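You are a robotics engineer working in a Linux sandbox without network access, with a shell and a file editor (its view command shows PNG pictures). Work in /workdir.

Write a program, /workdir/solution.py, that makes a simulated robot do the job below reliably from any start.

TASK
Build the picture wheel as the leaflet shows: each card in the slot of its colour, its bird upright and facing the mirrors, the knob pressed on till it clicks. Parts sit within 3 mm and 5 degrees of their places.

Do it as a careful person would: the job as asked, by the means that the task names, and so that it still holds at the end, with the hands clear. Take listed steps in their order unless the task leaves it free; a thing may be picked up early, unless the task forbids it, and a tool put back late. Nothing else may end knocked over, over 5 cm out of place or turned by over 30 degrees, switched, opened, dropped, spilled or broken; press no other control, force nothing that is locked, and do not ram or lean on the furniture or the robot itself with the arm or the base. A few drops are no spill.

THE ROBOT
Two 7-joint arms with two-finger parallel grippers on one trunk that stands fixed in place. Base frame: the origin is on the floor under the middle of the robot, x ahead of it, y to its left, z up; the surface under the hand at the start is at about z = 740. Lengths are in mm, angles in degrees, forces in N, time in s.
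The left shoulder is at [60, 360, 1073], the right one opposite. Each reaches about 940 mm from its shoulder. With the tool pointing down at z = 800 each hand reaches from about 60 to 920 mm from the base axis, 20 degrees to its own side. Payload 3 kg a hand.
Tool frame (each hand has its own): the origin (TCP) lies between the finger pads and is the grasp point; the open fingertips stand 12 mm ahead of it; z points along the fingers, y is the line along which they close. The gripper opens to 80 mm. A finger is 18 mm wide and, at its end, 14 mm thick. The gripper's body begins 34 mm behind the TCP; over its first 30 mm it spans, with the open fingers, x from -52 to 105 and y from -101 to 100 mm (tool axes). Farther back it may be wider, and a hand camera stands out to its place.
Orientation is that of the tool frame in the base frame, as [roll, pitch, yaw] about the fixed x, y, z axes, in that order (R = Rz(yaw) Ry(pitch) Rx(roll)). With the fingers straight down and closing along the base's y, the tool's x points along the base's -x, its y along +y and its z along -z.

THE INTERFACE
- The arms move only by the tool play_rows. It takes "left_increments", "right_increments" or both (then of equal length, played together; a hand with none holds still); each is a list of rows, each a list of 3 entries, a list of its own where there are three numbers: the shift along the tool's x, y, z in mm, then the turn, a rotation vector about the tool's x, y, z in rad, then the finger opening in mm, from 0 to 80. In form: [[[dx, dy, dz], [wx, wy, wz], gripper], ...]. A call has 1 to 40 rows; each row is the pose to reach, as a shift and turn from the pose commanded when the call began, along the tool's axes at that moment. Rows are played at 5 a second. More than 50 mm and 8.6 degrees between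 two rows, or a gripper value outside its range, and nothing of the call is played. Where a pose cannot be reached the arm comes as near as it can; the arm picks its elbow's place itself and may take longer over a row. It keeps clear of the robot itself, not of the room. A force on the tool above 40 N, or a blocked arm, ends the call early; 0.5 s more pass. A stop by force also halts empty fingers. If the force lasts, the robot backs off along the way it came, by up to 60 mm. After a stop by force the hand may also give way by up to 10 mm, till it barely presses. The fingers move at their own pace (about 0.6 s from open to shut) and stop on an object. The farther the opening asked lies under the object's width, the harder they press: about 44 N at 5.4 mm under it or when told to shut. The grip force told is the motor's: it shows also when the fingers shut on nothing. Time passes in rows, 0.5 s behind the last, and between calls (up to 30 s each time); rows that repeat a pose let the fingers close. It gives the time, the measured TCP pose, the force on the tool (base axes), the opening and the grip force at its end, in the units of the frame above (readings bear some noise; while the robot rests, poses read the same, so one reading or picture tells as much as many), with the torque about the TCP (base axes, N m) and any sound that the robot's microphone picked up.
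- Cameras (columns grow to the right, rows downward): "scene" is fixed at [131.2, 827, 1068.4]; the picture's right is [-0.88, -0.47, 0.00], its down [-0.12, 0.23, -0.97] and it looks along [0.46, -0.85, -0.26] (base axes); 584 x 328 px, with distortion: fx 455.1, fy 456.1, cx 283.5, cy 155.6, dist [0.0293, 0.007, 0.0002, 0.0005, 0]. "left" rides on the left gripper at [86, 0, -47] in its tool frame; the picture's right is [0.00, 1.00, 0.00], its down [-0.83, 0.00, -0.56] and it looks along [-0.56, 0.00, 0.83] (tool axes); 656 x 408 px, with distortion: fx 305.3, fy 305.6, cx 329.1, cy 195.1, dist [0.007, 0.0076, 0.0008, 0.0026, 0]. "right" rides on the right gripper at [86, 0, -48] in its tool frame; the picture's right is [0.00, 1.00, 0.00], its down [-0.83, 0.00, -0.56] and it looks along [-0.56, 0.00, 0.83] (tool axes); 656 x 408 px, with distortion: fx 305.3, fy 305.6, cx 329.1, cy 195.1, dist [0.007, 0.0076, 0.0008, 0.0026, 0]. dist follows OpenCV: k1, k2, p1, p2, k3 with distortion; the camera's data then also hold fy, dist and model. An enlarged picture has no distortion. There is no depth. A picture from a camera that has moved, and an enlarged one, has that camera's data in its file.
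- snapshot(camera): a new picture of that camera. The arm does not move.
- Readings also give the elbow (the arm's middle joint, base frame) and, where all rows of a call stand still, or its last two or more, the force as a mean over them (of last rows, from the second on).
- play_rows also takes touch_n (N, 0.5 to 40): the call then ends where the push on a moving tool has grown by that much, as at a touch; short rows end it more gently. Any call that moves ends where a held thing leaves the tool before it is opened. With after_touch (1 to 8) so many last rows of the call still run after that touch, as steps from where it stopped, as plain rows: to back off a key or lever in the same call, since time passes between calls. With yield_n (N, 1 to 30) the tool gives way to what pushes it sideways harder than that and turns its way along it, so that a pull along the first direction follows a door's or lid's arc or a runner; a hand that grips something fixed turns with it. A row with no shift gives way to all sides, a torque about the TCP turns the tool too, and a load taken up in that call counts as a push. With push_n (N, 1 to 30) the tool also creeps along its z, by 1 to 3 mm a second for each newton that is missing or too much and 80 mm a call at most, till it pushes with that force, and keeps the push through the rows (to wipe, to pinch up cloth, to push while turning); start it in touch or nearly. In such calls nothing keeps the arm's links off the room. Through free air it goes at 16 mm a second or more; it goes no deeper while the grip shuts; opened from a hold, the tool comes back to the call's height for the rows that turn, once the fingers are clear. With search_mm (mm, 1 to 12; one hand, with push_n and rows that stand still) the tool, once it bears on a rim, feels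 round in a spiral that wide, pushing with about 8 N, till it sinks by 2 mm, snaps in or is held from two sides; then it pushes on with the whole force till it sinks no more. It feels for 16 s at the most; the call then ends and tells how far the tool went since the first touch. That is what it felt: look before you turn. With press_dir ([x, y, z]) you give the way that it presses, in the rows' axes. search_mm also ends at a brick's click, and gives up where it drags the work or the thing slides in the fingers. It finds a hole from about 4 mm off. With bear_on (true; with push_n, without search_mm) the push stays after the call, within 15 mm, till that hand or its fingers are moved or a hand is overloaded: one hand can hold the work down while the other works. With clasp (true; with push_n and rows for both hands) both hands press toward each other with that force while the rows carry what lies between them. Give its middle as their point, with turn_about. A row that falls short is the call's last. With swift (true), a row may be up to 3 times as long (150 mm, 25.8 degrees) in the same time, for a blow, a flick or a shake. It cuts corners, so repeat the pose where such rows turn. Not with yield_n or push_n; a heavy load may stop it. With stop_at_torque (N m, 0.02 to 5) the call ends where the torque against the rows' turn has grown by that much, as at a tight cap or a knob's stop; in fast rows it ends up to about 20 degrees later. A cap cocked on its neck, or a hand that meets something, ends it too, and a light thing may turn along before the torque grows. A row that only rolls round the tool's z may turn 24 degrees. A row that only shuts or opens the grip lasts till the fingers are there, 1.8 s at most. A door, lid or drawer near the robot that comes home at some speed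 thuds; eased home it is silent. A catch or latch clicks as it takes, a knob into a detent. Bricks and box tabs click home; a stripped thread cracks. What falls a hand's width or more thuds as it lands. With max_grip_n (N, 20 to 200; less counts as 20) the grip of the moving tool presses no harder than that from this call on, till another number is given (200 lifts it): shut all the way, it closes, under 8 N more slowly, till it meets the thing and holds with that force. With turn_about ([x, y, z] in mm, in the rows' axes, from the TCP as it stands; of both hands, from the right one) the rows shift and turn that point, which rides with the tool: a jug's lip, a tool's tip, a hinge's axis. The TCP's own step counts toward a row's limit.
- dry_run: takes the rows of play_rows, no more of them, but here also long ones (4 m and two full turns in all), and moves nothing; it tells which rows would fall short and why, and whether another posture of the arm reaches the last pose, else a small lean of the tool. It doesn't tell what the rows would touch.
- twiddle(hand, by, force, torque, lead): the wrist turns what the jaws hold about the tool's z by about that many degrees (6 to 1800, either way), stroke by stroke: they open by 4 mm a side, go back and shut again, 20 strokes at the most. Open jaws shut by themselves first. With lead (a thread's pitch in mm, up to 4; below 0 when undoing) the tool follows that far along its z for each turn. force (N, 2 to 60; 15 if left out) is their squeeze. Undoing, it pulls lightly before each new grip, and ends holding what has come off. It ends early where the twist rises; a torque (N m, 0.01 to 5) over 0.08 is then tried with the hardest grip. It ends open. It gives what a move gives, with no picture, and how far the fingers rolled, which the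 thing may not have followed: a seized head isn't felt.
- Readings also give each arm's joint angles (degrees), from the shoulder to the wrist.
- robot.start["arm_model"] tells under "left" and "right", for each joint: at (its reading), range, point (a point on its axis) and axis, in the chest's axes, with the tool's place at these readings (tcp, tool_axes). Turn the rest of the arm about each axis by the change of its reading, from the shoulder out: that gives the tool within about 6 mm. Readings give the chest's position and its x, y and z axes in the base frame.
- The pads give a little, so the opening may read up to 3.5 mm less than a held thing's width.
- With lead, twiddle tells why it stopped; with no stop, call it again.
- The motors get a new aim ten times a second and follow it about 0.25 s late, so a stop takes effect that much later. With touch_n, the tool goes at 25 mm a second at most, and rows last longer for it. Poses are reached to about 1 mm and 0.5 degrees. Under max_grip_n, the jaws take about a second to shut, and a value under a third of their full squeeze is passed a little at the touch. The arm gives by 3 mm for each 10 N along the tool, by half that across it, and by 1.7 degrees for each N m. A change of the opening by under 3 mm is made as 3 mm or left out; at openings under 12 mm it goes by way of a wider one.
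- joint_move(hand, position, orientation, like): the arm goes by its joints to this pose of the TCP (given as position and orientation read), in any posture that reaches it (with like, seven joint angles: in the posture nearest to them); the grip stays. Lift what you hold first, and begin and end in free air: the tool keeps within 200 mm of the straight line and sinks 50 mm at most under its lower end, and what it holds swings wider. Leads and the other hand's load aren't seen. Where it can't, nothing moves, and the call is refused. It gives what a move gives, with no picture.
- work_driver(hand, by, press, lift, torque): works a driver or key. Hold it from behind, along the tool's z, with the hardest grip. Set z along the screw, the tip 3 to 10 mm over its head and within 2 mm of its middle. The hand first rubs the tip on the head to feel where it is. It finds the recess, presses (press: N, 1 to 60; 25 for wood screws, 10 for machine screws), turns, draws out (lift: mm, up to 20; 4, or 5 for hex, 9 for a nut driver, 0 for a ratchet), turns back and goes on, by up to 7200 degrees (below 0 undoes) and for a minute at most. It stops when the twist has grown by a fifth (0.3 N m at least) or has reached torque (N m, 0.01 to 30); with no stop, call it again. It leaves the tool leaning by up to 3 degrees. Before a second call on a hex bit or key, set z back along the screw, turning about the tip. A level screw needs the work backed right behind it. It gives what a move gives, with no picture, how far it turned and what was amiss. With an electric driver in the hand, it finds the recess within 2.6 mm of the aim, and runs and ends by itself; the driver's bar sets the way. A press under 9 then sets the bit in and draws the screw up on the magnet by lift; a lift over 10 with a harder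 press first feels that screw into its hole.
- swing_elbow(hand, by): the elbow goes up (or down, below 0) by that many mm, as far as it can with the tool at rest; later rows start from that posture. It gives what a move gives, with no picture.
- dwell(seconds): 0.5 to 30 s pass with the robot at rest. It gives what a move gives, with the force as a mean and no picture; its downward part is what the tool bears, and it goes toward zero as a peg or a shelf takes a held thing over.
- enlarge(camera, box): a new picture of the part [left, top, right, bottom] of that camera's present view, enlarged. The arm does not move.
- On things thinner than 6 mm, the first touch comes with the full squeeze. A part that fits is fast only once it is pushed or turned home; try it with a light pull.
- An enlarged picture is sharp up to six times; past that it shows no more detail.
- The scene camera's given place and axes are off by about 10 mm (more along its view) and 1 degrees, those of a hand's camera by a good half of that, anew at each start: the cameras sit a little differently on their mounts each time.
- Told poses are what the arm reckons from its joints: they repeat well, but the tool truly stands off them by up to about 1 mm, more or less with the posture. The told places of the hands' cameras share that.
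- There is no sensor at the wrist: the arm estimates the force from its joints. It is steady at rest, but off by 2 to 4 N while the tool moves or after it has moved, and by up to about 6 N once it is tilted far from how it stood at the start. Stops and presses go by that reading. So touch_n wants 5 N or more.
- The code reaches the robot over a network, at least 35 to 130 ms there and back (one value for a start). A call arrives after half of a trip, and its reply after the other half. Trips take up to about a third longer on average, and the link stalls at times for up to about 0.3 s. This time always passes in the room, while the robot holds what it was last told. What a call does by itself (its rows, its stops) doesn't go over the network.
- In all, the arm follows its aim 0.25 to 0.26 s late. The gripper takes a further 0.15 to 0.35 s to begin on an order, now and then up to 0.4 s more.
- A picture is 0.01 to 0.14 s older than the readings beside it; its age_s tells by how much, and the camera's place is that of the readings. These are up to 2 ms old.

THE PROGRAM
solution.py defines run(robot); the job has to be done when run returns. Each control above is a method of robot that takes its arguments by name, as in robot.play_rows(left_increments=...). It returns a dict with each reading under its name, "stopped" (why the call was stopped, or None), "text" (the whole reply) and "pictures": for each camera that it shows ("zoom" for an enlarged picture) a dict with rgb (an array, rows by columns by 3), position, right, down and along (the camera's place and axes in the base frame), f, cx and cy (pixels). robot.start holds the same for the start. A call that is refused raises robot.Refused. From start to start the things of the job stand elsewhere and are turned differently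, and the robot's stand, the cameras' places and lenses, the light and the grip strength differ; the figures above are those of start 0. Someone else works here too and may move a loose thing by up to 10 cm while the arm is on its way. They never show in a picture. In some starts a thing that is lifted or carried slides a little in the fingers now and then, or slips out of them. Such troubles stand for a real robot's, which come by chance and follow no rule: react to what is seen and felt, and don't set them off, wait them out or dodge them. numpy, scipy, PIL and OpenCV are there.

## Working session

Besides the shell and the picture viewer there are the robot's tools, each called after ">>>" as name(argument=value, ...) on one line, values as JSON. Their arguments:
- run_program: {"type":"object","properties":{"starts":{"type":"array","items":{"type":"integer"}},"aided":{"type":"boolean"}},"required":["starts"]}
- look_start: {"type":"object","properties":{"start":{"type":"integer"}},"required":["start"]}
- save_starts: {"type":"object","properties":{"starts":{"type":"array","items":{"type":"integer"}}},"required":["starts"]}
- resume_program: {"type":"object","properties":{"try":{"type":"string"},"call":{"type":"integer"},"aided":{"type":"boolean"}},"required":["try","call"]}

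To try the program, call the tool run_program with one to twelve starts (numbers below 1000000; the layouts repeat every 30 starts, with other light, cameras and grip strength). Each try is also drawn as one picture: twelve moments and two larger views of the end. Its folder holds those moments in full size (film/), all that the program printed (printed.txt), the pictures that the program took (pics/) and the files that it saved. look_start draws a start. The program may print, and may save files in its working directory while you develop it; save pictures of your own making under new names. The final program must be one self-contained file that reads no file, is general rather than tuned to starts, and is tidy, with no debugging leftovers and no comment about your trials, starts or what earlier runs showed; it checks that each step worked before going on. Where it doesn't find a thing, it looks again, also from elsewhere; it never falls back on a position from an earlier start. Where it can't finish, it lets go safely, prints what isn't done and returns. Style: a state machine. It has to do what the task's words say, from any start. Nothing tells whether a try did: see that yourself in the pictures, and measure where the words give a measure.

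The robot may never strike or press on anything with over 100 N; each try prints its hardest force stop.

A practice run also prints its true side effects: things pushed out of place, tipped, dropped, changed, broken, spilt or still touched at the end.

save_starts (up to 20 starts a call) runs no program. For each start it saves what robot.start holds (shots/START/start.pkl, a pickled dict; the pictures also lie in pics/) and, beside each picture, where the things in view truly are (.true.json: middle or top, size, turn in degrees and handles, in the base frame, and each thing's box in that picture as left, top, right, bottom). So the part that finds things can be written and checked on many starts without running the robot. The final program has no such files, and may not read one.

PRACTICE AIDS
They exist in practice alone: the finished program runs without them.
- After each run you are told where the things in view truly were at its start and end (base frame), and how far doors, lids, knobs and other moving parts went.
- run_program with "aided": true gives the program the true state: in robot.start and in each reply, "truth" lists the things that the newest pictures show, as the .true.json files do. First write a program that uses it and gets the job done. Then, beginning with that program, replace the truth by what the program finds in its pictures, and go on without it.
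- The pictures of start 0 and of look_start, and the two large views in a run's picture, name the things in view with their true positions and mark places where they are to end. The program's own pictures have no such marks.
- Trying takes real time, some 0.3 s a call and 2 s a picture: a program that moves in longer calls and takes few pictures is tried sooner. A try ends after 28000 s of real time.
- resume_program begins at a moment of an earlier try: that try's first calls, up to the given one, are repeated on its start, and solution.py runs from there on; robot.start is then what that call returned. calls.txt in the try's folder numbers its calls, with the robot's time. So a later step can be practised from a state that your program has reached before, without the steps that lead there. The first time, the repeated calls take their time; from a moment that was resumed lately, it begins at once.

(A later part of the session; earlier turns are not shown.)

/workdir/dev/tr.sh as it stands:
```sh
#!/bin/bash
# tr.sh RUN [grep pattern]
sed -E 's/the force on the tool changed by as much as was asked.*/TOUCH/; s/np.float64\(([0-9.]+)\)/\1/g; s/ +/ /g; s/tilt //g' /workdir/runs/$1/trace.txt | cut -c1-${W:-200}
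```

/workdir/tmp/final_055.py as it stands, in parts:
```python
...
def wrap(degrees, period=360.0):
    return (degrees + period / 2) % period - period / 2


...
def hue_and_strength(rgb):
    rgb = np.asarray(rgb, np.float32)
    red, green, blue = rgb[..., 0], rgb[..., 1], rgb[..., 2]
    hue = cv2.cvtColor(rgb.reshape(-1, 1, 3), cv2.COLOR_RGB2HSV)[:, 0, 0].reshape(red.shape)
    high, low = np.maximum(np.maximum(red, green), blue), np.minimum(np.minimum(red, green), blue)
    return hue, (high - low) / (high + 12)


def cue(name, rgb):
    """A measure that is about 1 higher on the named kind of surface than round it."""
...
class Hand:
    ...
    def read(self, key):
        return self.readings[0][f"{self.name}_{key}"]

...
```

```bash
cd /workdir && cat tmp/hue.py; cat dev/pic.py; cat dev/tset.py | head -60; cat dev/hooks.py
```

```text
"""colours of upward faces: flat cards and slot tops, from recorded aided runs"""
import sys,pickle,glob,os,cv2,numpy as np
G={'__name__':'x'}; exec(open('/workdir/tmp/final_055.py').read(),G); globals().update({k:v for k,v in G.items() if not k.startswith('__')})
sys.path.insert(0,'/workdir/dev'); import pic
out=[]
for d in sorted(glob.glob('/workdir/runs/0[345]*_start*')):
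    if not os.path.exists(d+'/snaps.pkl'): continue
    try: P,L=pic.pics(os.path.basename(d))
    except Exception: continue
    S=pickle.load(open(d+'/snaps.pkl','rb')); nflat=0; nslot=0
    for i,f in P.items():
        sn=[s for s in S if s[0]<i]
        if not sn or 'left_position' not in L[i][2]: continue
        _,state,snap=sn[-1]; h=L[i][1]['camera']; p=L[i][2]['pictures']['zoom']
        m=Mount.__new__(Mount); vars(m).update(snap['hands'][h][1])
        flat=[t for t in L[i][2].get('truth') or [] if 'bird card' in t['name'] and 'board' not in t['name'] and t['centre'][2]<752 and abs(t['tilt']-90)<8 and t['name'].split()[0]==snap['job']['name']]
        slot=state=='locate' and snap['job']['name']=='platter' and 'platter' in [s for s in S if s[0]>=i][0][2]['scene']['at'] if [s for s in S if s[0]>=i] else False
        if not (flat and nflat<6 and state=='locate') and not (slot and nslot<2): continue
        v=View(dict(p,rgb=cv2.imread(f)[...,::-1]),L[i][2][h+'_position'],m)
        if v.scale(np.array(flat[0]['centre']) if flat else [s for s in S if s[0]>=i][0][2]['scene']['at']['platter'][:3,3])<1.8: continue
        if flat:
            c=np.array(flat[0]['centre']); pts=np.vstack([c+ring(r,1.5,60) for r in (16,18,20,22,24)]); px=v.project(pts)
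            if not v.shows(px).all(): continue
            rgb=v.colours(px); hue,st=hue_and_strength(rgb); name=flat[0]['name'].split()[0]
            keep=(np.abs(wrap(hue-HUES[name][0]))<35)&(st>np.percentile(st,85)-0.05)
            if keep.sum()>8: out.append(('flat',d[-12:],name,np.median(rgb[keep],axis=0))); nflat+=1
        else:
            at=[s for s in S if s[0]>=i][0][2]['scene']['at']['platter']; nslot+=1
            for k,name in enumerate(COLOURS):
                px=v.project(carry(at@SLOTS[k],box((-4.7,4.7),np.linspace(-18,18,9),(SLOT_DEPTH,))))
                if v.shows(px).all(): out.append(('slot',d[-12:],name,np.median(v.colours(px),axis=0)))
pickle.dump(out,open('/workdir/tmp/hue.pkl','wb'))
for kind in ('flat','slot'):
  for name in COLOURS:
    R=np.array([o[3] for o in out if o[0]==kind and o[2]==name],np.float32)
    if not len(R): continue
    hue,st=hue_and_strength(R); c=cue(name,R); hue=HUES[name][0]+wrap(hue-HUES[name][0])
    print(kind,name,len(R),'hue',np.percentile(hue,[0,5,50,95,100]).round(),'str',np.percentile(st,[0,5,50,100]).round(2),'cue<.4: %.2f'%np.mean(c<.4),'worst',R[np.argmin(c+st/9)].round())
"""pic.py RUN calls.. -> tmp/a.png with the zoom pictures of these calls"""
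import sys,pickle,glob,os,cv2,numpy as np
def pics(run):
    L=pickle.load(open(f'/workdir/runs/{run}/rec.pkl','rb'))
    fs=sorted(glob.glob(f'/workdir/runs/{run}/pics/*_zoom.png'),key=lambda f:int(os.path.basename(f).split('_')[0]))
    idx=[i for i,e in enumerate(L) if e[0]=='enlarge' and not isinstance(e[2],str)]
    return dict(zip(idx,fs[len(fs)-len(idx):])),L
if __name__=='__main__':
    ims=[]
    for a in sys.argv[1:]:
        if '_' in a: P,_=pics(a); continue
        c=min(P,key=lambda k:abs(k-int(a))); im=cv2.resize(cv2.imread(P[c]),(656,408)); cv2.putText(im,str(c),(5,20),0,.6,(0,255,255),2); ims.append(im)
    cols=2 if len(ims) in (2,4) else min(3,len(ims)); ims+=[np.zeros_like(ims[0])]*(-len(ims)%cols)
    W=np.vstack([np.hstack(ims[k:k+cols]) for k in range(0,len(ims),cols)]); s=1 if cols<3 else .75
    cv2.imwrite('/workdir/tmp/a.png',cv2.resize(W,None,fx=s,fy=s,interpolation=cv2.INTER_AREA))
"""tset.py [pattern] [draw] : Scene.identify on the stored card views"""
import sys,glob,pickle,os,numpy as np,time
sys.path.insert(0,'/workdir/dev'); A=sys.argv[1:]; sys.argv=sys.argv[:1]
import replay
from multiprocessing import Pool
G=replay.load(None); G['_LIVE']='draw' in A
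def case(f):
    d=pickle.load(open(f,'rb')); V=[]
    for x in d['views']:
        v=G['View'].__new__(G['View']); vars(v).update(x); v.rgb=v.rgb.astype(np.float32); m=G['Mount'].__new__(G['Mount']); vars(m).update(x['mount']); v.mount=m; V.append(v)
    s=G['Scene'](); vars(s).update(d['scene']); s.set_built(s.built)
    return d,V,s
def one(f):
    d,V,s=case(f); t0=time.process_time()
    b=s.identify(V,d['name'],d['rough'],12); t=d['truth']
    return os.path.basename(f)[:-4],G['carry'](b.pose,G['Z']*26)-t['centre'],G['angle'](b.pose[:3,2],G['Z']),t['tilt'],b.quality,time.process_time()-t0
if __name__=='__main__':
    fs=sorted(glob.glob('/workdir/tmp/set/*%s*.pkl'%(A[0] if A else '')))
    if 'draw' in A:
        ims=[]
        for f in fs: print(one(f)); print([(np.round(e[3][0],2),round(G['angle'](e[2][0].pose[:3,2],G['Z']),1)) for e in G['_FITS']][:12]); ims+=replay.draw(G,G['_FITS'][-1]); G['_FITS'].clear()
        replay.sheet(ims,cols=2); sys.exit()
    R=Pool(2).map(one,fs,4)
    print(len(R),'q',np.percentile([r[4] for r in R],[0,1,5,10,25,50]).round(2),'lean err',np.bincount([int(abs(r[2]-r[3])) for r in R]),'cpu %.2f'%np.mean([r[5] for r in R]),'rms',np.sqrt(np.mean([r[1]**2 for r in R],0)).round(2))
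    for r in R:
        if abs(r[2]-r[3])>2 or r[4]<.75: print(r[0],r[1].round(1),'%.1f/%d q %.2f'%r[2:5])


# ================= dev hooks (not part of the final program)
import pickle as _pk, time as _time, traceback as _tb
np.set_printoptions(precision=1, suppress=True, linewidth=200)
_TN = {'foot': 'walnut wheel foot', 'bearing': 'brass bearing', 'platter': 'slotted platter', 'drum': 'mirror drum', 'knob': 'ball knob'}
_LOG, _TRUTH, _OUT = [], {}, []
def _say(*a):
    _OUT.append(' '.join(str(x) for x in a))
    if globals().get('_LIVE'): print(_OUT[-1])
class _Rec:
    def __init__(s, r): s.r, s.start, s.Refused, s.clock = r, r.start, r.Refused, 0; _LOG.append(('start', {}, r.start))
    def __getattr__(s, m):
        def call(**kw):
            try: rep = getattr(s.r, m)(**kw)
            except s.Refused as e:
                _LOG.append((m, kw, str(e))); _say('  REFUSED', e); raise
            lite = dict(rep)
            if 'pictures' in rep: lite['pictures'] = {k: {a: b for a, b in p.items() if a != 'rgb'} for k, p in rep['pictures'].items()}
            _LOG.append((m, kw, lite)); s.clock = rep.get('clock', s.clock)
            for t in rep.get('truth') or []: _TRUTH[t['name']] = (t, len(_LOG) - 1)
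            if m != 'enlarge':
                extra = [l for l in rep['text'].split('\n') if not l.startswith(('left_', 'right_', 'chest', 'clock', 'stops so far')) and 'joints allow' not in l and l.strip()]
                if extra:
                    h = 'left' if 'left_increments' in kw else 'right'
                    _say('  #%d' % (len(_LOG) - 1), h, rep.get(h + '_position'), 'F', rep.get(h + '_wrist_force'), 'w', rep.get(h + '_grip_width'), ' | '.join(extra)[:200])
            return rep
        return call
def _vs(name, at):
    t, n = _TRUTH.get(_TN.get(name, name + ' bird card'), (None, 0))
    if t is None or n < len(_LOG) - 3: return ''
    mid = {'foot': 59.5, 'bearing': 0, 'platter': 14, 'drum': 31, 'knob': 0}.get(name, 26)
    per = {'platter': 360, 'drum': 45}.get(name, 360); off = {'platter': 90, 'drum': 0}.get(name, -90)
    yaw = '' if name in ('foot', 'bearing', 'knob') else 'dyaw %.1f' % wrap(bearing_of(at[:3, 0]) - t['yaw'] - off, per)
    return 'ERR %s tilt %.0f/%s %s' % (carry(at, Z * mid) - t['centre'], angle(at[:3, 2], Z), t['tilt'], yaw)
def _wrap(cls, m, after):
    f = getattr(cls, m)
    def g(s, *a, **k):
        r = f(s, *a, **k); after(s, r, *a, **k); return r
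    setattr(cls, m, g)
_wrap(Job, 'measure', lambda s, r, hand, name, rough, *a: _say('  measure', name, r, s.scene.at[name][:3, 3] if r else rough[:3, 3], _vs(name, s.scene.at[name]) if r else '', 'q %.2f' % _LASTFIT[0][0].quality))
def _rel(s):
    a, b = _TRUTH.get(_TN.get(s.name, s.name + ' bird card')), _TRUTH.get(_TN['foot'])
    if not a or not b: return ''
    mid = {'bearing': 0, 'platter': 14, 'drum': 31, 'knob': 0}.get(s.name, 26)
    return 'REL %s' % (carry(s.hand.load, Z * mid) - a[0]['centre'] - carry(s.scene.at['foot'], Z * 59.5) + b[0]['centre'])
_wrap(Job, 'refit_load', lambda s, r, *a, **k: _say('  load moved %.1f' % r, 'hold', s.hand.hold[:3, 3], 'lean %.1f' % angle(s.hand.hold[:3, 2], -Z), _rel(s), 'q', [round(float(b.quality), 2) for b in _LASTFIT[0]]))
_wrap(Scene, 'seated_fit', lambda s, r, views, name: _say('  at seat', name, 'q %.2f' % r.quality, 'off', (inverse(s.seat(name)) @ r.pose)[:3, 3], 'lean %.1f' % angle(r.pose[:3, 2], Z), 'yaw %.1f' % wrap(bearing_of(r.pose[:3, 0]) - bearing_of(s.seat(name)[:3, 0]), 45), _vs(name, r.pose)))
_wrap(Job, 'calibrate', lambda s, r, hand: _say('  calibrated', hand.name, hand.eye[:3, 3], s.scene.at['foot'][:3, 3], _vs('foot', s.scene.at['foot']), 'q %.2f' % _LASTFIT[0][0].quality))
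_wrap(Job, 'best_grasp', lambda s, r, h, n: r[1] is not None and _say('  grasp at', h.name, r[1][:3, 3], 'yaw %.0f' % wrap(yaw_of(r[1])), 'lean %.0f' % angle(r[1][:3, 2], -Z), 'cost %.0f' % r[0]))
_wrap(Job, 'best_meeting', lambda s, r: r and _say('  meeting: giver yaw %.0f lean %.0f, taker yaw %.0f lean %.0f' % (yaw_of(r[0]), angle(r[0][:3, 2], -Z), yaw_of(r[0] @ r[1]), angle((r[0] @ r[1])[:3, 2], -Z)), 'alpha %.0f -> %.0f' % (angle(s.hand.hold[:3, 2], -Z), angle(r[1][:3, 2], -s.hand.hold[:3, 2]))))
_wrap(Job, 'take', lambda s, r, hand, *a: _say('  took', hand.name, hand.width, hand.read('wrist_force'), hand.read('joint angles')))
_wrap(Job, 'straighten', lambda s, r, c: _say('  straightened', c))
_wrap(Job, 'twist_drum', lambda s, r, by, back: _say('  twisted drum %.1f' % by))
_wrap(Hand, 'lower', lambda s, r, *a, **k: _say('  lower left %.1f' % r, 'F', s.read('wrist_force')))
_wrap(Hand, 'raise_elbow', lambda s, r, at: _say('  elbow', s.name, _LOG[-2][2].get(s.name + '_joint angles'), '->', s.read('joint angles')))
_wrap(Hand, 'stay', lambda s, r, n, **k: 'push_n' in k and _say('  pushed', s.read('position'), s.read('wrist_force'), s.clicked))
_wrap(Job, 'best_slide', lambda s, r: _say('  slide', r[0].name, r[1][:3, 3], 'yaw %.0f' % yaw_of(r[1]), 'by', r[2]))
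_LASTFIT = [None]; _FITS = []
_fit = fit
def fit(views, bodies, *a, **k):
    r = _fit(views, bodies, *a, **k); _LASTFIT[0] = bodies
    if globals().get('_LIVE') and not __import__('os').environ.get('NOFITS'): _FITS.append((len(_LOG) - 1 - _SKEW[0], views, [Body(b.shapes, b.pose) for b in bodies], [b.quality for b in bodies], list(k.get('among', a[1] if len(a) > 1 else ())), [v.error.copy() for v in views]))
    return r
_fh = find_hole
def find_hole(view, centre):
    w, sc = _fh(view, centre); _say('  hole', w * 10, 'alpha %.0f score %.2f' % (angle(w, -Z), sc), _TRUTH.get('ball knob', ({},))[0].get('tilt')); return w, sc
_SNAPS = []; _DEFAULTS = dict(sought=set(), missed=None, rechecked=set(), blocked=[], in_doubt=False, order=list(ORDER))
import copy as _copy
def _snap(j):
    plain = lambda o, skip: {k: v for k, v in vars(o).items() if k not in skip}
    lf = j.scene.leaflet
    return _copy.deepcopy(dict(job=plain(j, ('state', 'left', 'right', 'hand', 'other', 'scene', 'views')), hand=j.hand.name, scene=plain(j.scene, ('leaflet', 'wheel_shapes')),
        leaflet=None if lf is None else (lf.shapes[0].points, lf.pose), hands={h.name: (plain(h, ('robot', 'readings', 'mount')), vars(h.mount)) for h in (j.left, j.right)}))
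def _restore(robot, d):
    j = Job.__new__(Job); readings = [robot.start]
    if not globals().get('_RESUMED_READING') is None and 'left_position' not in robot.start: readings = [_RESUMED_READING]
    for n, (hv, mv) in d['hands'].items():
        h = Hand.__new__(Hand); vars(h).update(hv); h.robot, h.readings = robot, readings; h.shoulder = np.array([60., 360 * h.side, 1073]); h.clicked = hv.get('clicked', False); h.stuck = hv.get('stuck', False); h.mount = Mount.__new__(Mount); vars(h.mount).update(mv); setattr(j, n, h)
    j.scene = Scene(); vars(j.scene).update(d['scene']); j.scene.set_built(j.scene.built)
    if d['leaflet']: j.scene.leaflet = Body([Shape(d['leaflet'][0])], d['leaflet'][1])
    vars(j).update(globals().get('_DEFAULTS', {})); vars(j).update(d['job']); j.views = []; j.hand = getattr(j, d['hand']); j.other = j.partner(j.hand)
    return j
def _state(m):
    f = getattr(Job, m)
    def g(s):
        _say('[%s %s] #%d t=%.0f' % (m, s.name, len(_LOG) - 1, s.left.robot.clock))
        _SNAPS.append((len(_LOG) - 1, m, _snap(s)))
        try: return f(s)
        except Trouble as e:
            _say('  TROUBLE', e, '#%d' % (len(_LOG) - 1), 'q', [round(float(b.quality), 2) for b in _LASTFIT[0] or []]); raise
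    setattr(Job, m, g)
for _m in 'survey locate grasp inspect_card inspect_knob set_down aim insert check turn_wheel review recover give_up finish press hand_over push_down slide_out'.split():
    if hasattr(Job, _m): _state(_m)
_RESUMES = []
def _pick(robot):
    global _RESUME, _RESUMED_READING
    if _RESUMES: _RESUME, _RESUMED_READING, _ = min(_RESUMES, key=lambda e: abs(e[2] - robot.start['clock']))
def run(robot):
    global _JOB
    _pick(robot)
    rec = _Rec(robot); t0 = _time.process_time()
    try:
        if globals().get('_RESUME'):
            _JOB = _restore(rec, _RESUME[2]); _JOB.state = getattr(_JOB, _RESUME[1]); _JOB.run()
        else:
            _JOB = Job(rec); _JOB.run()
    except Exception as e:
        if globals().get('_LIVE'): raise
        _say(_tb.format_exc()); print(_tb.format_exc()[-600:])
    finally:
        if not globals().get('_LIVE'):
            _pk.dump(_LOG, open('rec.pkl', 'wb')); _pk.dump(_SNAPS, open('snaps.pkl', 'wb')); open('trace.txt', 'w').write('\n'.join(_OUT) + '\n')
            print('calls', len(_LOG), 'clock', rec.clock, 'cpu %.0f' % (_time.process_time() - t0))
```

```bash
cd /workdir && python dev/pic.py 055_start513 210 212 214 218 222 2>&1 | tail -3; cat src/d_fit.py
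```

```text
# ---------------------------------------------------------------- fitting outlines to pictures

EDGE_DOUBT = 0.0006  # blur and glare make an outline look wider or narrower by about this angle (rad)


class Mount:
    """Where a camera sits on its hand, and how that hand's readings lie in the common frame."""

    def __init__(self, picture, tcp):
        self.told = camera_axes(picture).T @ (np.asarray(picture["position"]) - tcp)
        self.reset()

    def reset(self):
        self.place, self.axes, self.offset = self.told, np.eye(3), np.zeros(3)


def camera_axes(picture):
    left, _, right = np.linalg.svd(np.column_stack([picture[k] for k in ("right", "down", "along")]))
    return left @ right


class View:
    """An undistorted picture with its camera; hidden lists the bodies known to stand in the way."""

    def __init__(self, picture, tcp, mount, hidden=()):
        self.rgb = cv2.GaussianBlur(np.asarray(picture["rgb"], np.float32), (0, 0), 0.6)
        self.f, self.middle = picture["f"], np.array([picture["cx"], picture["cy"]])
        self.told, self.tcp, self.mount, self.hidden = camera_axes(picture), np.asarray(tcp, float), mount, list(hidden)
        self.size = np.array(self.rgb.shape[1::-1])
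        self.error = np.zeros(6)

    @property
    def place(self):
        return self.tcp + self.mount.offset + self.told @ self.mount.place + self.error[:3]

    @property
    def axes(self):
        return Rotation.from_rotvec(self.error[3:]).as_matrix() @ self.told @ self.mount.axes

    def project(self, points):
        local = (np.asarray(points, float) - self.place) @ self.axes
        return self.middle + self.f * local[..., :2] / np.maximum(local[..., 2:], 1.0)

    def rays(self, pixels):
        flat = (np.asarray(pixels, float) - self.middle) / self.f
        return np.concatenate([flat, np.ones_like(flat[..., :1])], -1) @ self.axes.T

    def on_level(self, pixels, z):
        rays = self.rays(pixels)
        return self.place + rays * (z - self.place[2]) / np.minimum(rays[..., 2:], -1e-3)

    def scale(self, point):
        """Pixels to the millimetre at a point."""
        return self.f / max((point - self.place) @ self.axes[:, 2], 20.0)

    def shows(self, pixels, margin=3):
        return np.all((pixels >= margin) & (pixels <= self.size - 1 - margin), axis=-1)

    def colours(self, pixels):
        grid = np.asarray(pixels, np.float32)
        rows = grid.reshape(grid.shape[0], -1, 2)
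        found = cv2.remap(self.rgb, rows, None, cv2.INTER_LINEAR, borderMode=cv2.BORDER_REPLICATE)
        return found.reshape(grid.shape[:-1] + (3,))


class Body:
    """Shapes at a pose. slack says how far that may be off: mm along and degrees about its axes."""

    def __init__(self, shapes, at, slack=(0,) * 6):
        self.shapes, self.pose, self.slack = shapes, np.array(at, float), np.array(slack, float)
        self.quality, self.support = 0.0, 0

    @property
    def place(self):
        return self.pose[:3, 3]


def unhidden(eye, points, bodies, but=None):
    """Which points an eye sees past the solids of these bodies."""
    seen = np.ones(len(points), bool)
    lengths = np.linalg.norm(points - eye, axis=1)
    reach = 1 - 0.8 / lengths
    for body in bodies:
        back = inverse(body.pose)
        start = carry(back, eye)
        rays = carry(back, points) - start
        centres = np.array([shape.centre for shape in body.shapes]) - start
        misses = np.sum(centres ** 2, axis=1) - np.max((rays @ centres.T / lengths[:, None]) ** 2, axis=0, initial=0)
        for shape, miss in zip(body.shapes, misses):
            if shape is but or shape.planes is None or miss > shape.radius ** 2:
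                continue
            rate = rays @ shape.planes[:, :3].T
            cut = -(shape.planes[:, :3] @ start + shape.planes[:, 3]) / np.where(np.abs(rate) < 1e-9, 1e-9, rate)
            enter = np.where(rate < -1e-9, cut, 0.0).max(axis=1)
            leave = np.where(rate >= -1e-9, cut, np.inf).min(axis=1)
            seen &= ~((enter < leave) & (enter < reach))
    return seen


def outline(view, body, others):
    """Samples of a body's visible outline: for each shape its points, pixels and outward normals."""
    eye, found = view.place, []
    glancing = 79 < angle(body.pose[:3, 0], eye - body.place) < 90
    for shape in body.shapes:
        if shape.mark is None or shape.glancing == (not glancing):
            continue
        points = carry(body.pose, shape.points)
        if ((points - eye) @ view.axes[:, 2]).min() < 15:
            continue
        if shape.facing is not None and angle(body.pose[:3, :3] @ shape.facing, eye - points[0]) > 80:
            continue
        pixels = view.project(points)
        starts = cv2.convexHull(pixels.astype(np.float32), returnPoints=False)[:, 0]
        ends = np.roll(starts, -1)
        sides = pixels[ends] - pixels[starts]
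        lengths = np.linalg.norm(sides, axis=1) + 1e-9
        count = int(np.clip(lengths.sum() / 5, 20, 120))
        cuts = np.maximum(np.round(lengths / lengths.sum() * count), lengths > 2.5).astype(int)
        if cuts.sum() < 16:
            cuts = np.maximum(cuts, 1)
        side = np.repeat(np.arange(len(starts)), cuts)
        share = np.concatenate([(np.arange(n) + 0.5) / n for n in cuts if n])[:, None]
        samples = points[starts[side]] * (1 - share) + points[ends[side]] * share
        normals = sides[side][:, ::-1] * (1, -1) / lengths[side, None]
        spots = view.project(samples)
        normals *= np.sign(np.sum(normals * (spots - pixels.mean(axis=0)), axis=1))[:, None]
        keep = view.shows(spots)
        keep[keep] = unhidden(eye, samples[keep], [body] + others + view.hidden, but=shape)
        if keep.any():
            found.append((shape, samples[keep], spots[keep], normals[keep]))
    return found


def edge_profiles(view, mark, spots, normals, reach):
    """Along each normal, from -reach to reach: how well the colours on both sides fit, and the slope."""
    steps = np.arange(-reach - 5, reach + 6)
    grid = spots[:, None] + normals[:, None] * steps[None, :, None]
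    aside = 1.3 * normals[:, None, ::-1] * (1, -1)
    colours = (view.colours(grid) + view.colours(grid + aside) + view.colours(grid - aside)) / 3
    if mark == "any":
        contrast = 4 * np.linalg.norm(logs(colours[:, 2:-6]) - logs(colours[:, 6:-2]), axis=2)
    else:
        level = cue(mark, colours)
        contrast = level[:, 2:-6] - level[:, 6:-2]
        if mark.endswith(COLOURS):  # glare from a bright ground washes out the colour next to the edge
            contrast = np.maximum(contrast, 0.7 * (level[:, :-8] - level[:, 8:]))
    slope = np.linalg.norm(colours[:, 3:-5] - colours[:, 5:-3], axis=2)
    return np.clip(contrast, 0, 1) * view.shows(grid[:, 4:-4], 1), slope


def best_shift(view, samples, reach):
    """The shift in the picture, up to reach pixels, that lays an outline best on its edges."""
    levels = []
    for shape, _, spots, normals in samples:
        contrast, slope = edge_profiles(view, shape.mark, spots, normals, reach)
        levels.append(contrast * slope / (slope + 6))
    level = np.vstack(levels).astype(np.float32)
    normals = np.vstack([s[3] for s in samples])
    width = 2 * max(1, reach // 16) + 1
    level = cv2.blur(cv2.dilate(level, np.ones((1, width), np.uint8)), (width, 1))
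    steps = np.linspace(-reach, reach, min(2 * reach + 1, 41))
    shifts = np.array([(u, v) for u in steps for v in steps if u * u + v * v <= reach * reach])
    index = np.round(normals @ shifts.T).astype(int) + reach + 1
    score = np.take_along_axis(level, index, axis=1).mean(axis=0)
    return shifts[np.argmax(score - 0.03 * np.sum(shifts ** 2, axis=1) / reach ** 2)]


def match_edges(view, samples, window, shift=(0, 0)):
    """For each sample the distance to the best edge within the window, and that edge's worth."""
    offsets, worths = [], []
    for shape, _, spots, normals in samples:
        lead = normals @ np.asarray(shift, float)
        contrast, slope = edge_profiles(view, shape.mark, spots + normals * lead[:, None], normals, window)
        before, here, after = slope[:, :-2], slope[:, 1:-1], slope[:, 2:]
        worth = contrast[:, 1:-1] * here / (here + 6) * ((here >= before) & (here > after))
        steps = np.arange(-window, window + 1)
        best = np.argmax(worth * np.exp(-0.8 * (steps / window) ** 2), axis=1)
        rows = np.arange(len(best))
        bend = (2 * here - before - after)[rows, best]
        fine = np.clip(0.5 * (after - before)[rows, best] / np.maximum(bend, 1e-3), -0.5, 0.5)
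        offsets.append(lead + steps[best] + fine)
        worths.append(worth[rows, best])
    return np.concatenate(offsets), np.concatenate(worths)


def fit(views, bodies, reach=5.0, among=(), loose=0.15, calibrate=None, rounds=6):
    """Moves the bodies, within their slack, till their outlines lie on the edges in all views.

    reach is how far to search at first (mm), among what else may hide them, loose how far each view's
    place may be off (one number, or one for each view). With calibrate, that mount is adjusted too.
    Each body gets its quality, the share of its outline that lies on an edge, and its support, the
    number of such samples.
    """
    for view in views:
        view.error = np.zeros(6)
    degree = np.radians(1)
    spread = [body.slack * ((1,) * 3 + (degree,) * 3) for body in bodies]
    spread += [np.repeat((each, 0.04 * degree), 3) for each in np.broadcast_to(loose, len(views))]
    spread += [np.repeat((8.0, 1.2 * degree), 3) * (calibrate is not None)]
    moves = 6 * len(spread)
    spread += [[EDGE_DOUBT * view.f for view in views]] * len(bodies)
    spread = np.concatenate(spread) + 1e-7
    total = np.zeros(len(spread))
    for step in range(rounds + 1):
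        jacobians, offsets, weights, bounds = [], [], [], []
        for b, body in enumerate(bodies):
            hits = counted = 0
            for v, view in enumerate(views):
                samples = outline(view, body, [other for other in (*bodies, *among) if other is not body])
                if not samples:
                    continue
                scale = view.scale(body.place)
                window = int(max(3, round(np.clip(0.5 * reach * scale, 4, 14) * 0.6 ** step)))
                shift = best_shift(view, samples, int(np.clip(reach * scale, 4, 90))) if step == 0 else (0, 0)
                offset, worth = match_edges(view, samples, window, shift)
                bias = np.clip(np.median(offset), -1.5 * EDGE_DOUBT * view.f, 1.5 * EDGE_DOUBT * view.f)
                hits += np.sum((worth > 0.15) & (np.abs(offset - bias) < max(1.3, 0.2 * scale)))
                counted += len(offset)
                points, spots, normals = (np.vstack([s[k] for s in samples]) for k in (1, 2, 3))
                depth = (points - view.place) @ view.axes[:, 2]
                outward = np.sum(normals * (spots - view.middle), axis=1)
                pull = np.column_stack([view.f * normals, -outward]) @ view.axes.T / depth[:, None]
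                swing = np.cross(points - view.place, pull)
                jacobian = np.zeros((len(points), len(spread)))
                jacobian[:, 6 * b:6 * b + 3] = pull @ body.pose[:3, :3]
                jacobian[:, 6 * b + 3:6 * b + 6] = np.cross(points - body.place, pull) @ body.pose[:3, :3]
                column = 6 * (len(bodies) + v)
                jacobian[:, column:column + 6] = -np.hstack([pull, swing])
                jacobian[:, moves - 6:moves] = -np.hstack([pull @ view.told, swing @ view.axes])
                jacobian[:, moves + b * len(views) + v] = 1
                jacobians.append(jacobian)
                offsets.append(offset)
                weights.append(np.where(worth > 0.1, worth, 0) * min(1.0, 80 / len(offset)) * 2)
                bounds.append(np.full(len(offset), max(0.7, 0.25 * window, 0.08 * scale)))
            body.quality, body.support = hits / max(counted, 12), int(hits)
        if step == rounds or not jacobians:
            return bodies[0]
        jacobian = np.vstack(jacobians) * spread
        offset, weight, bound = np.concatenate(offsets), np.concatenate(weights), np.concatenate(bounds)
        robust = np.ones(len(offset)) if step == 0 else 1 / (1 + (offset / (3 * bound)) ** 2)
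        for _ in range(5):
            weighted = jacobian.T * (weight * robust)
            change = np.linalg.solve(weighted @ jacobian + np.eye(len(spread)), weighted @ offset - total)
            robust = 1 / (1 + ((offset - jacobian @ change) / (2 * bound)) ** 2) ** 2
        total[:moves] += change[:moves]
        change = (change * spread)[:moves].reshape(-1, 6)
        for body, move in zip(bodies, change):
            body.pose = body.pose @ pose(move[:3], Rotation.from_rotvec(move[3:]).as_matrix())
        for view, move in zip(views, change[len(bodies):]):
            view.error += move
        if calibrate is not None:
            calibrate.place = calibrate.place + change[-1, :3]
            calibrate.axes = calibrate.axes @ Rotation.from_rotvec(change[-1, 3:]).as_matrix()
```

View /workdir/tmp/a.png

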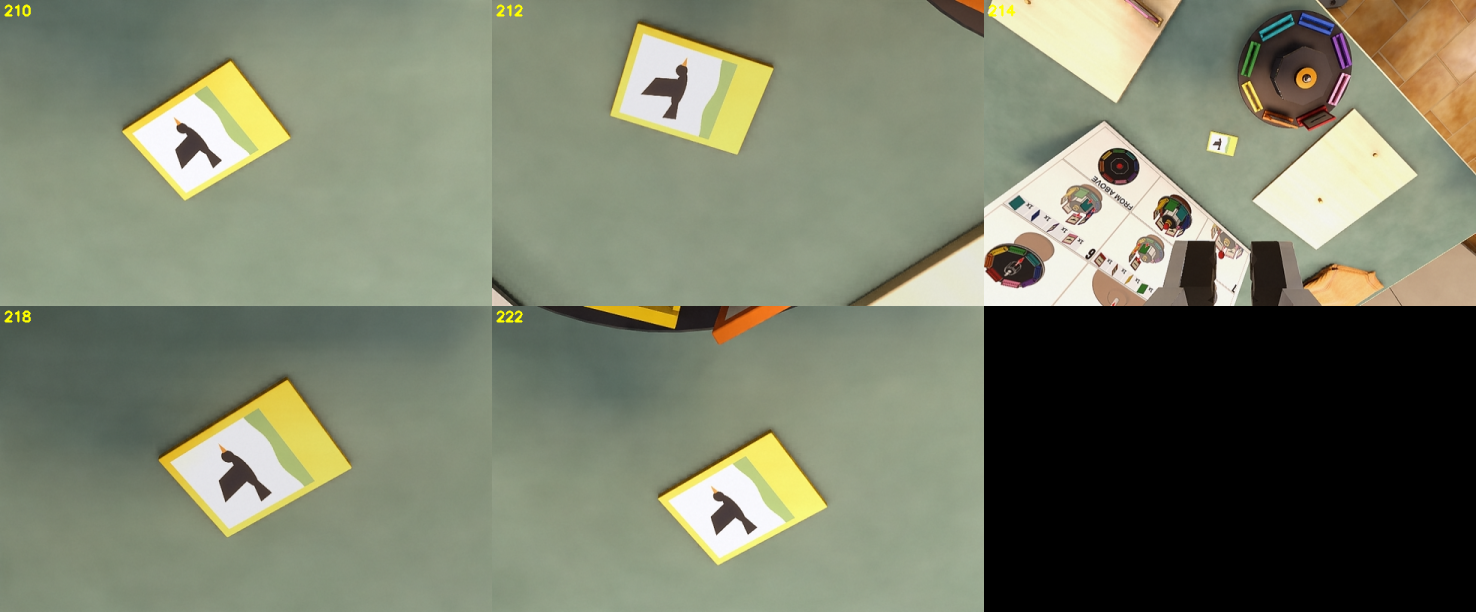

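```bash
cd /workdir && sed -i "s/if not sn or 'left_position' not in L\[i\]\[2\]: continue/if not sn: continue/; s/L\[i\]\[2\]\[h+'_position'\]/[e[2][h+'_position'] for e in L[:i+1] if isinstance(e[2],dict) and h+'_position' in e[2]][-1]/" tmp/hue.py && timeout 500 python tmp/hue.py 2>&1 | tail -20
```

```text
flat red 24 hue [1. 1. 2. 3. 4.] str [0.75 0.76 0.79 0.81] cue<.4: 0.00 worst [184.  40.  37.]
flat orange 6 hue [24. 24. 27. 33. 34.] str [0.77 0.77 0.84 0.85] cue<.4: 0.00 worst [254. 166.  48.]
flat yellow 35 hue [42. 45. 48. 56. 60.] str [0.47 0.53 0.85 0.89] cue<.4: 0.14 worst [255. 255. 130.]
flat green 10 hue [108. 108. 110. 114. 117.] str [0.58 0.58 0.59 0.6 ] cue<.4: 0.00 worst [ 79. 167.  64.]
flat teal 18 hue [174. 174. 181. 182. 182.] str [0.66 0.68 0.73 0.76] cue<.4: 0.00 worst [ 41. 143. 133.]
flat purple 16 hue [272. 272. 279. 286. 286.] str [0.53 0.54 0.58 0.61] cue<.4: 0.00 worst [121.  62. 145.]
flat pink 4 hue [328. 329. 335. 357. 360.] str [0.41 0.41 0.43 0.74] cue<.4: 0.25 worst [174.  37.  36.]
slot red 206 hue [-1.  0.  2.  4.  5.] str [0.68 0.72 0.76 0.82] cue<.4: 0.00 worst [237.  76.  67.]
slot orange 206 hue [24. 25. 28. 32. 35.] str [0.51 0.64 0.81 0.9 ] cue<.4: 0.05 worst [242. 182. 114.]
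slot yellow 206 hue [41. 45. 50. 59. 60.] str [0.4  0.53 0.77 0.87] cue<.4: 0.13 worst [244. 244. 141.]
slot green 206 hue [102. 106. 112. 120. 123.] str [0.51 0.53 0.56 0.62] cue<.4: 0.00 worst [ 78. 171.  79.]
slot teal 206 hue [171. 174. 180. 185. 188.] str [0.59 0.62 0.7  0.79] cue<.4: 0.00 worst [ 52. 145. 136.]
slot blue 206 hue [221. 222. 223. 225. 226.] str [0.63 0.66 0.72 0.79] cue<.4: 0.00 worst [ 47.  70. 146.]
slot purple 206 hue [264. 268. 277. 286. 298.] str [0.47 0.52 0.58 0.66] cue<.4: 0.00 worst [110.  49. 111.]
slot pink 206 hue [314. 325. 338. 348. 354.] str [0.17 0.23 0.38 0.47] cue<.4: 0.05 worst [255. 211. 230.]
```

```bash
cd /workdir && cat > tmp/lemon.py <<'E'
import sys,glob,os,cv2,numpy as np
G={'__name__':'x'}; exec(open('/workdir/tmp/final_055.py').read(),G); globals().update({k:v for k,v in G.items() if not k.startswith('__')})
def band(rgb,middle,spread,weak):
    hue,st=hue_and_strength(rgb); return np.clip((st-weak)/0.18,0,1)*np.clip(1.6-np.abs(wrap(hue-middle))/spread,0,1)
R=[]
for d in sorted(glob.glob('/workdir/runs/0[345]*_start*')):
    fs=sorted(glob.glob(d+'/pics/*_zoom.png'),key=lambda f:int(os.path.basename(f).split('_')[0]))[:40:3]
    for f in fs:
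        rgb=cv2.GaussianBlur(cv2.imread(f)[...,::-1].astype(np.float32),(0,0),.6)
        new=band(rgb,60,7,0.27); old=cue('yellow',rgb)
        R.append((np.mean(cv2.erode(np.uint8((new>0.3)&(old<0.3)),np.ones((5,5),np.uint8))),f))
R.sort(reverse=True); print(len(R),np.percentile([r[0] for r in R],[50,90,99,100]))
ims=[];seen=set()
for s,f in R:
    k=f.split('/')[3]
    if k in seen: continue
    seen.add(k); im=cv2.imread(f); m=band(im[...,::-1],60,7,0.27)>0.3; im[m]=(255,0,255); ims.append(cv2.resize(im,(437,272))); print(round(s,4),f[14:])
    if len(ims)==6: break
cv2.imwrite('/workdir/tmp/a.png',np.vstack([np.hstack(ims[:3]),np.hstack(ims[3:])]))
E
timeout 550 python tmp/lemon.py
```

```text
1887 [0.00000000e+00 7.39995264e-06 1.87514800e-03 1.11554286e-02]
0.0112 030_start29/pics/085_zoom.png
0.0099 049_start417/pics/058_zoom.png
0.0087 035_start157/pics/058_zoom.png
0.0075 030_start28/pics/061_zoom.png
0.0066 049_start415/pics/063_zoom.png
0.0065 050_start415/pics/063_zoom.png
```

View /workdir/tmp/a.png

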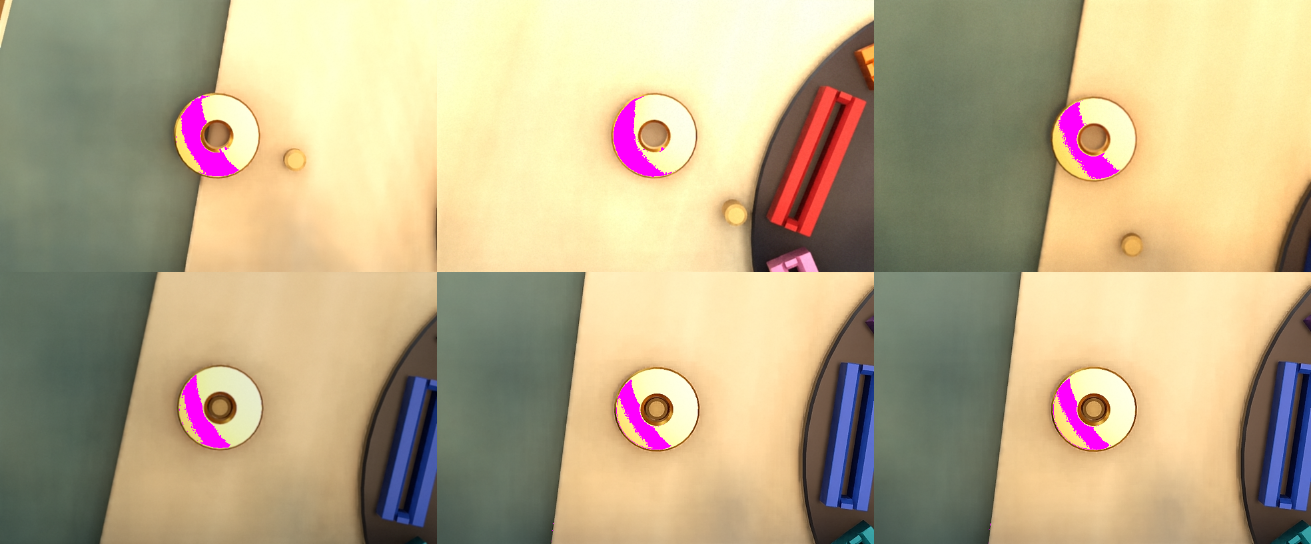

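```bash
cd /workdir && rm -rf src_bak11 && cp -r src src_bak11 && cat dev/ed.py && W=170 dev/tr.sh 055_start527 | sed -n 1,50p; python dev/pic.py 055_start527 79 81 83 85
```

```text
J,E,F,H,S,A,C,M=('/workdir/src/'+n for n in ('h_job.py','e_find.py','d_fit.py','f_hand.py','g_scene.py','a_head.py','c_parts.py','b_models.py'))
K='/workdir/dev/hooks.py'
def sub(path, old, new):
    s=open(path).read()
    assert s.count(old)==1, (path, old[:70], s.count(old))
    open(path,'w').write(s.replace(old,new))
def cut(path, start, end, new):
    s=open(path).read(); assert s.count(start)==1,(start,s.count(start)); a=s.index(start); b=s.index(end,a+1)
    open(path,'w').write(s[:a]+new+s[b:])
[survey foot] #0 t=0
 elbow right [0.7, 5.9, 38.7, 129.0, -5.4, 46.5, 87.6] -> [50.0, 4.5, -10.9, 129.2, 1.1, 46.3, 83.0]
 elbow right [76.0, -5.4, -68.5, 143.7, -8.7, 38.5, -75.0] -> [23.7, -2.2, -15.7, 143.8, -1.2, 38.1, -81.0]
 calibrated right [ 88.7 -2.8 -47.8] [513.8 -74.9 739.9] ERR [-0.2 0. 0.4] 0/0 q 0.95
 calibrated left [ 88.6 0.5 -55.5] [513.7 -75.1 739.8] ERR [-0.2 -0.1 0.3] 0/0 q 0.94
[locate bearing] #35 t=61
 measure bearing True [412.1 233.6 753.4] ERR [0.1 0.6 0.4] 1/0 q 0.93
[grasp bearing] #40 t=73
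 grasp at left [412.2 233.5 761.9] yaw -100 lean 1 cost 0
 lower left -0.1 F [0.8, -0.1, -0.3]
 took left 25.4 [0.2, 0.0, 0.1] [27.8, 18.6, -4.4, 157.0, 13.8, 5.2, -90.3]
[aim bearing] #48 t=86
 #49 left [499.6, -33.2, 886.4] F [2.0, 0.1, -1.0] w 0.0 heard: thud | stopped in row 14 (left hand): the held thing left the tool; the commanded pose is now the measured
 TROUBLE the bearing slipped out of the fingers #49 q [0.97]
[recover bearing] #49 t=90
[check bearing] #51 t=92
 at seat bearing q 0.24 off [-1.9 1. -2.8] lean 1.1 yaw 0.2 ERR [ 10.3 -134.4 19. ] 1/90 
 TROUBLE the bearing is not in its place on the wheel #55 q [0.17]
[recover bearing] #55 t=99
[locate bearing] #55 t=99
 measure bearing False [499.7 -33. 747.9] q 0.00
 measure bearing False [501.1 61.1 742.3] q 0.22
 measure bearing False [496.4 52.5 738.9] q 0.16
 measure bearing False [651.2 466.9 751.8] q 0.30
 measure bearing True [502.2 61.5 753.2] ERR [0.2 0.5 0.2] 90/90 q 0.97
[grasp bearing] #81 t=142
 TROUBLE there is no way to take the bearing #83 q [0.97]
[recover bearing] #83 t=144
[locate bearing] #83 t=144
 measure bearing True [502.3 61.6 753.2] ERR [0.3 0.6 0.2] 90/90 q 0.96
[grasp bearing] #87 t=151
 TROUBLE there is no way to take the bearing #89 q [0.96]
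[recover bearing] #89 t=153
[locate bearing] #89 t=153
 measure bearing True [501.9 61.5 753.2] ERR [-0.1 0.5 0.2] 90/90 q 0.98
[grasp bearing] #93 t=160
 TROUBLE there is no way to take the bearing #95 q [0.98]
[recover bearing] #95 t=162
[locate bearing] #95 t=162
 measure bearing True [502. 61.4 753.1] ERR [0. 0.4 0.1] 90/90 q 0.96
[grasp bearing] #99 t=169
 TROUBLE there is no way to take the bearing #101 q [0.96]
[recover bearing] #101 t=171
[locate bearing] #101 t=171
 measure bearing True [502.1 61.7 753.2] ERR [0.1 0.7 0.2] 90/90 q 0.97
[grasp bearing] #105 t=178
 TROUBLE there is no way to take the bearing #107 q [0.97]
[recover bearing] #107 t=180
[locate bearing] #107 t=180
 measure bearing True [502. 61.5 753.3] ERR [-0. 0.5 0.3] 90/90 q 0.96
```

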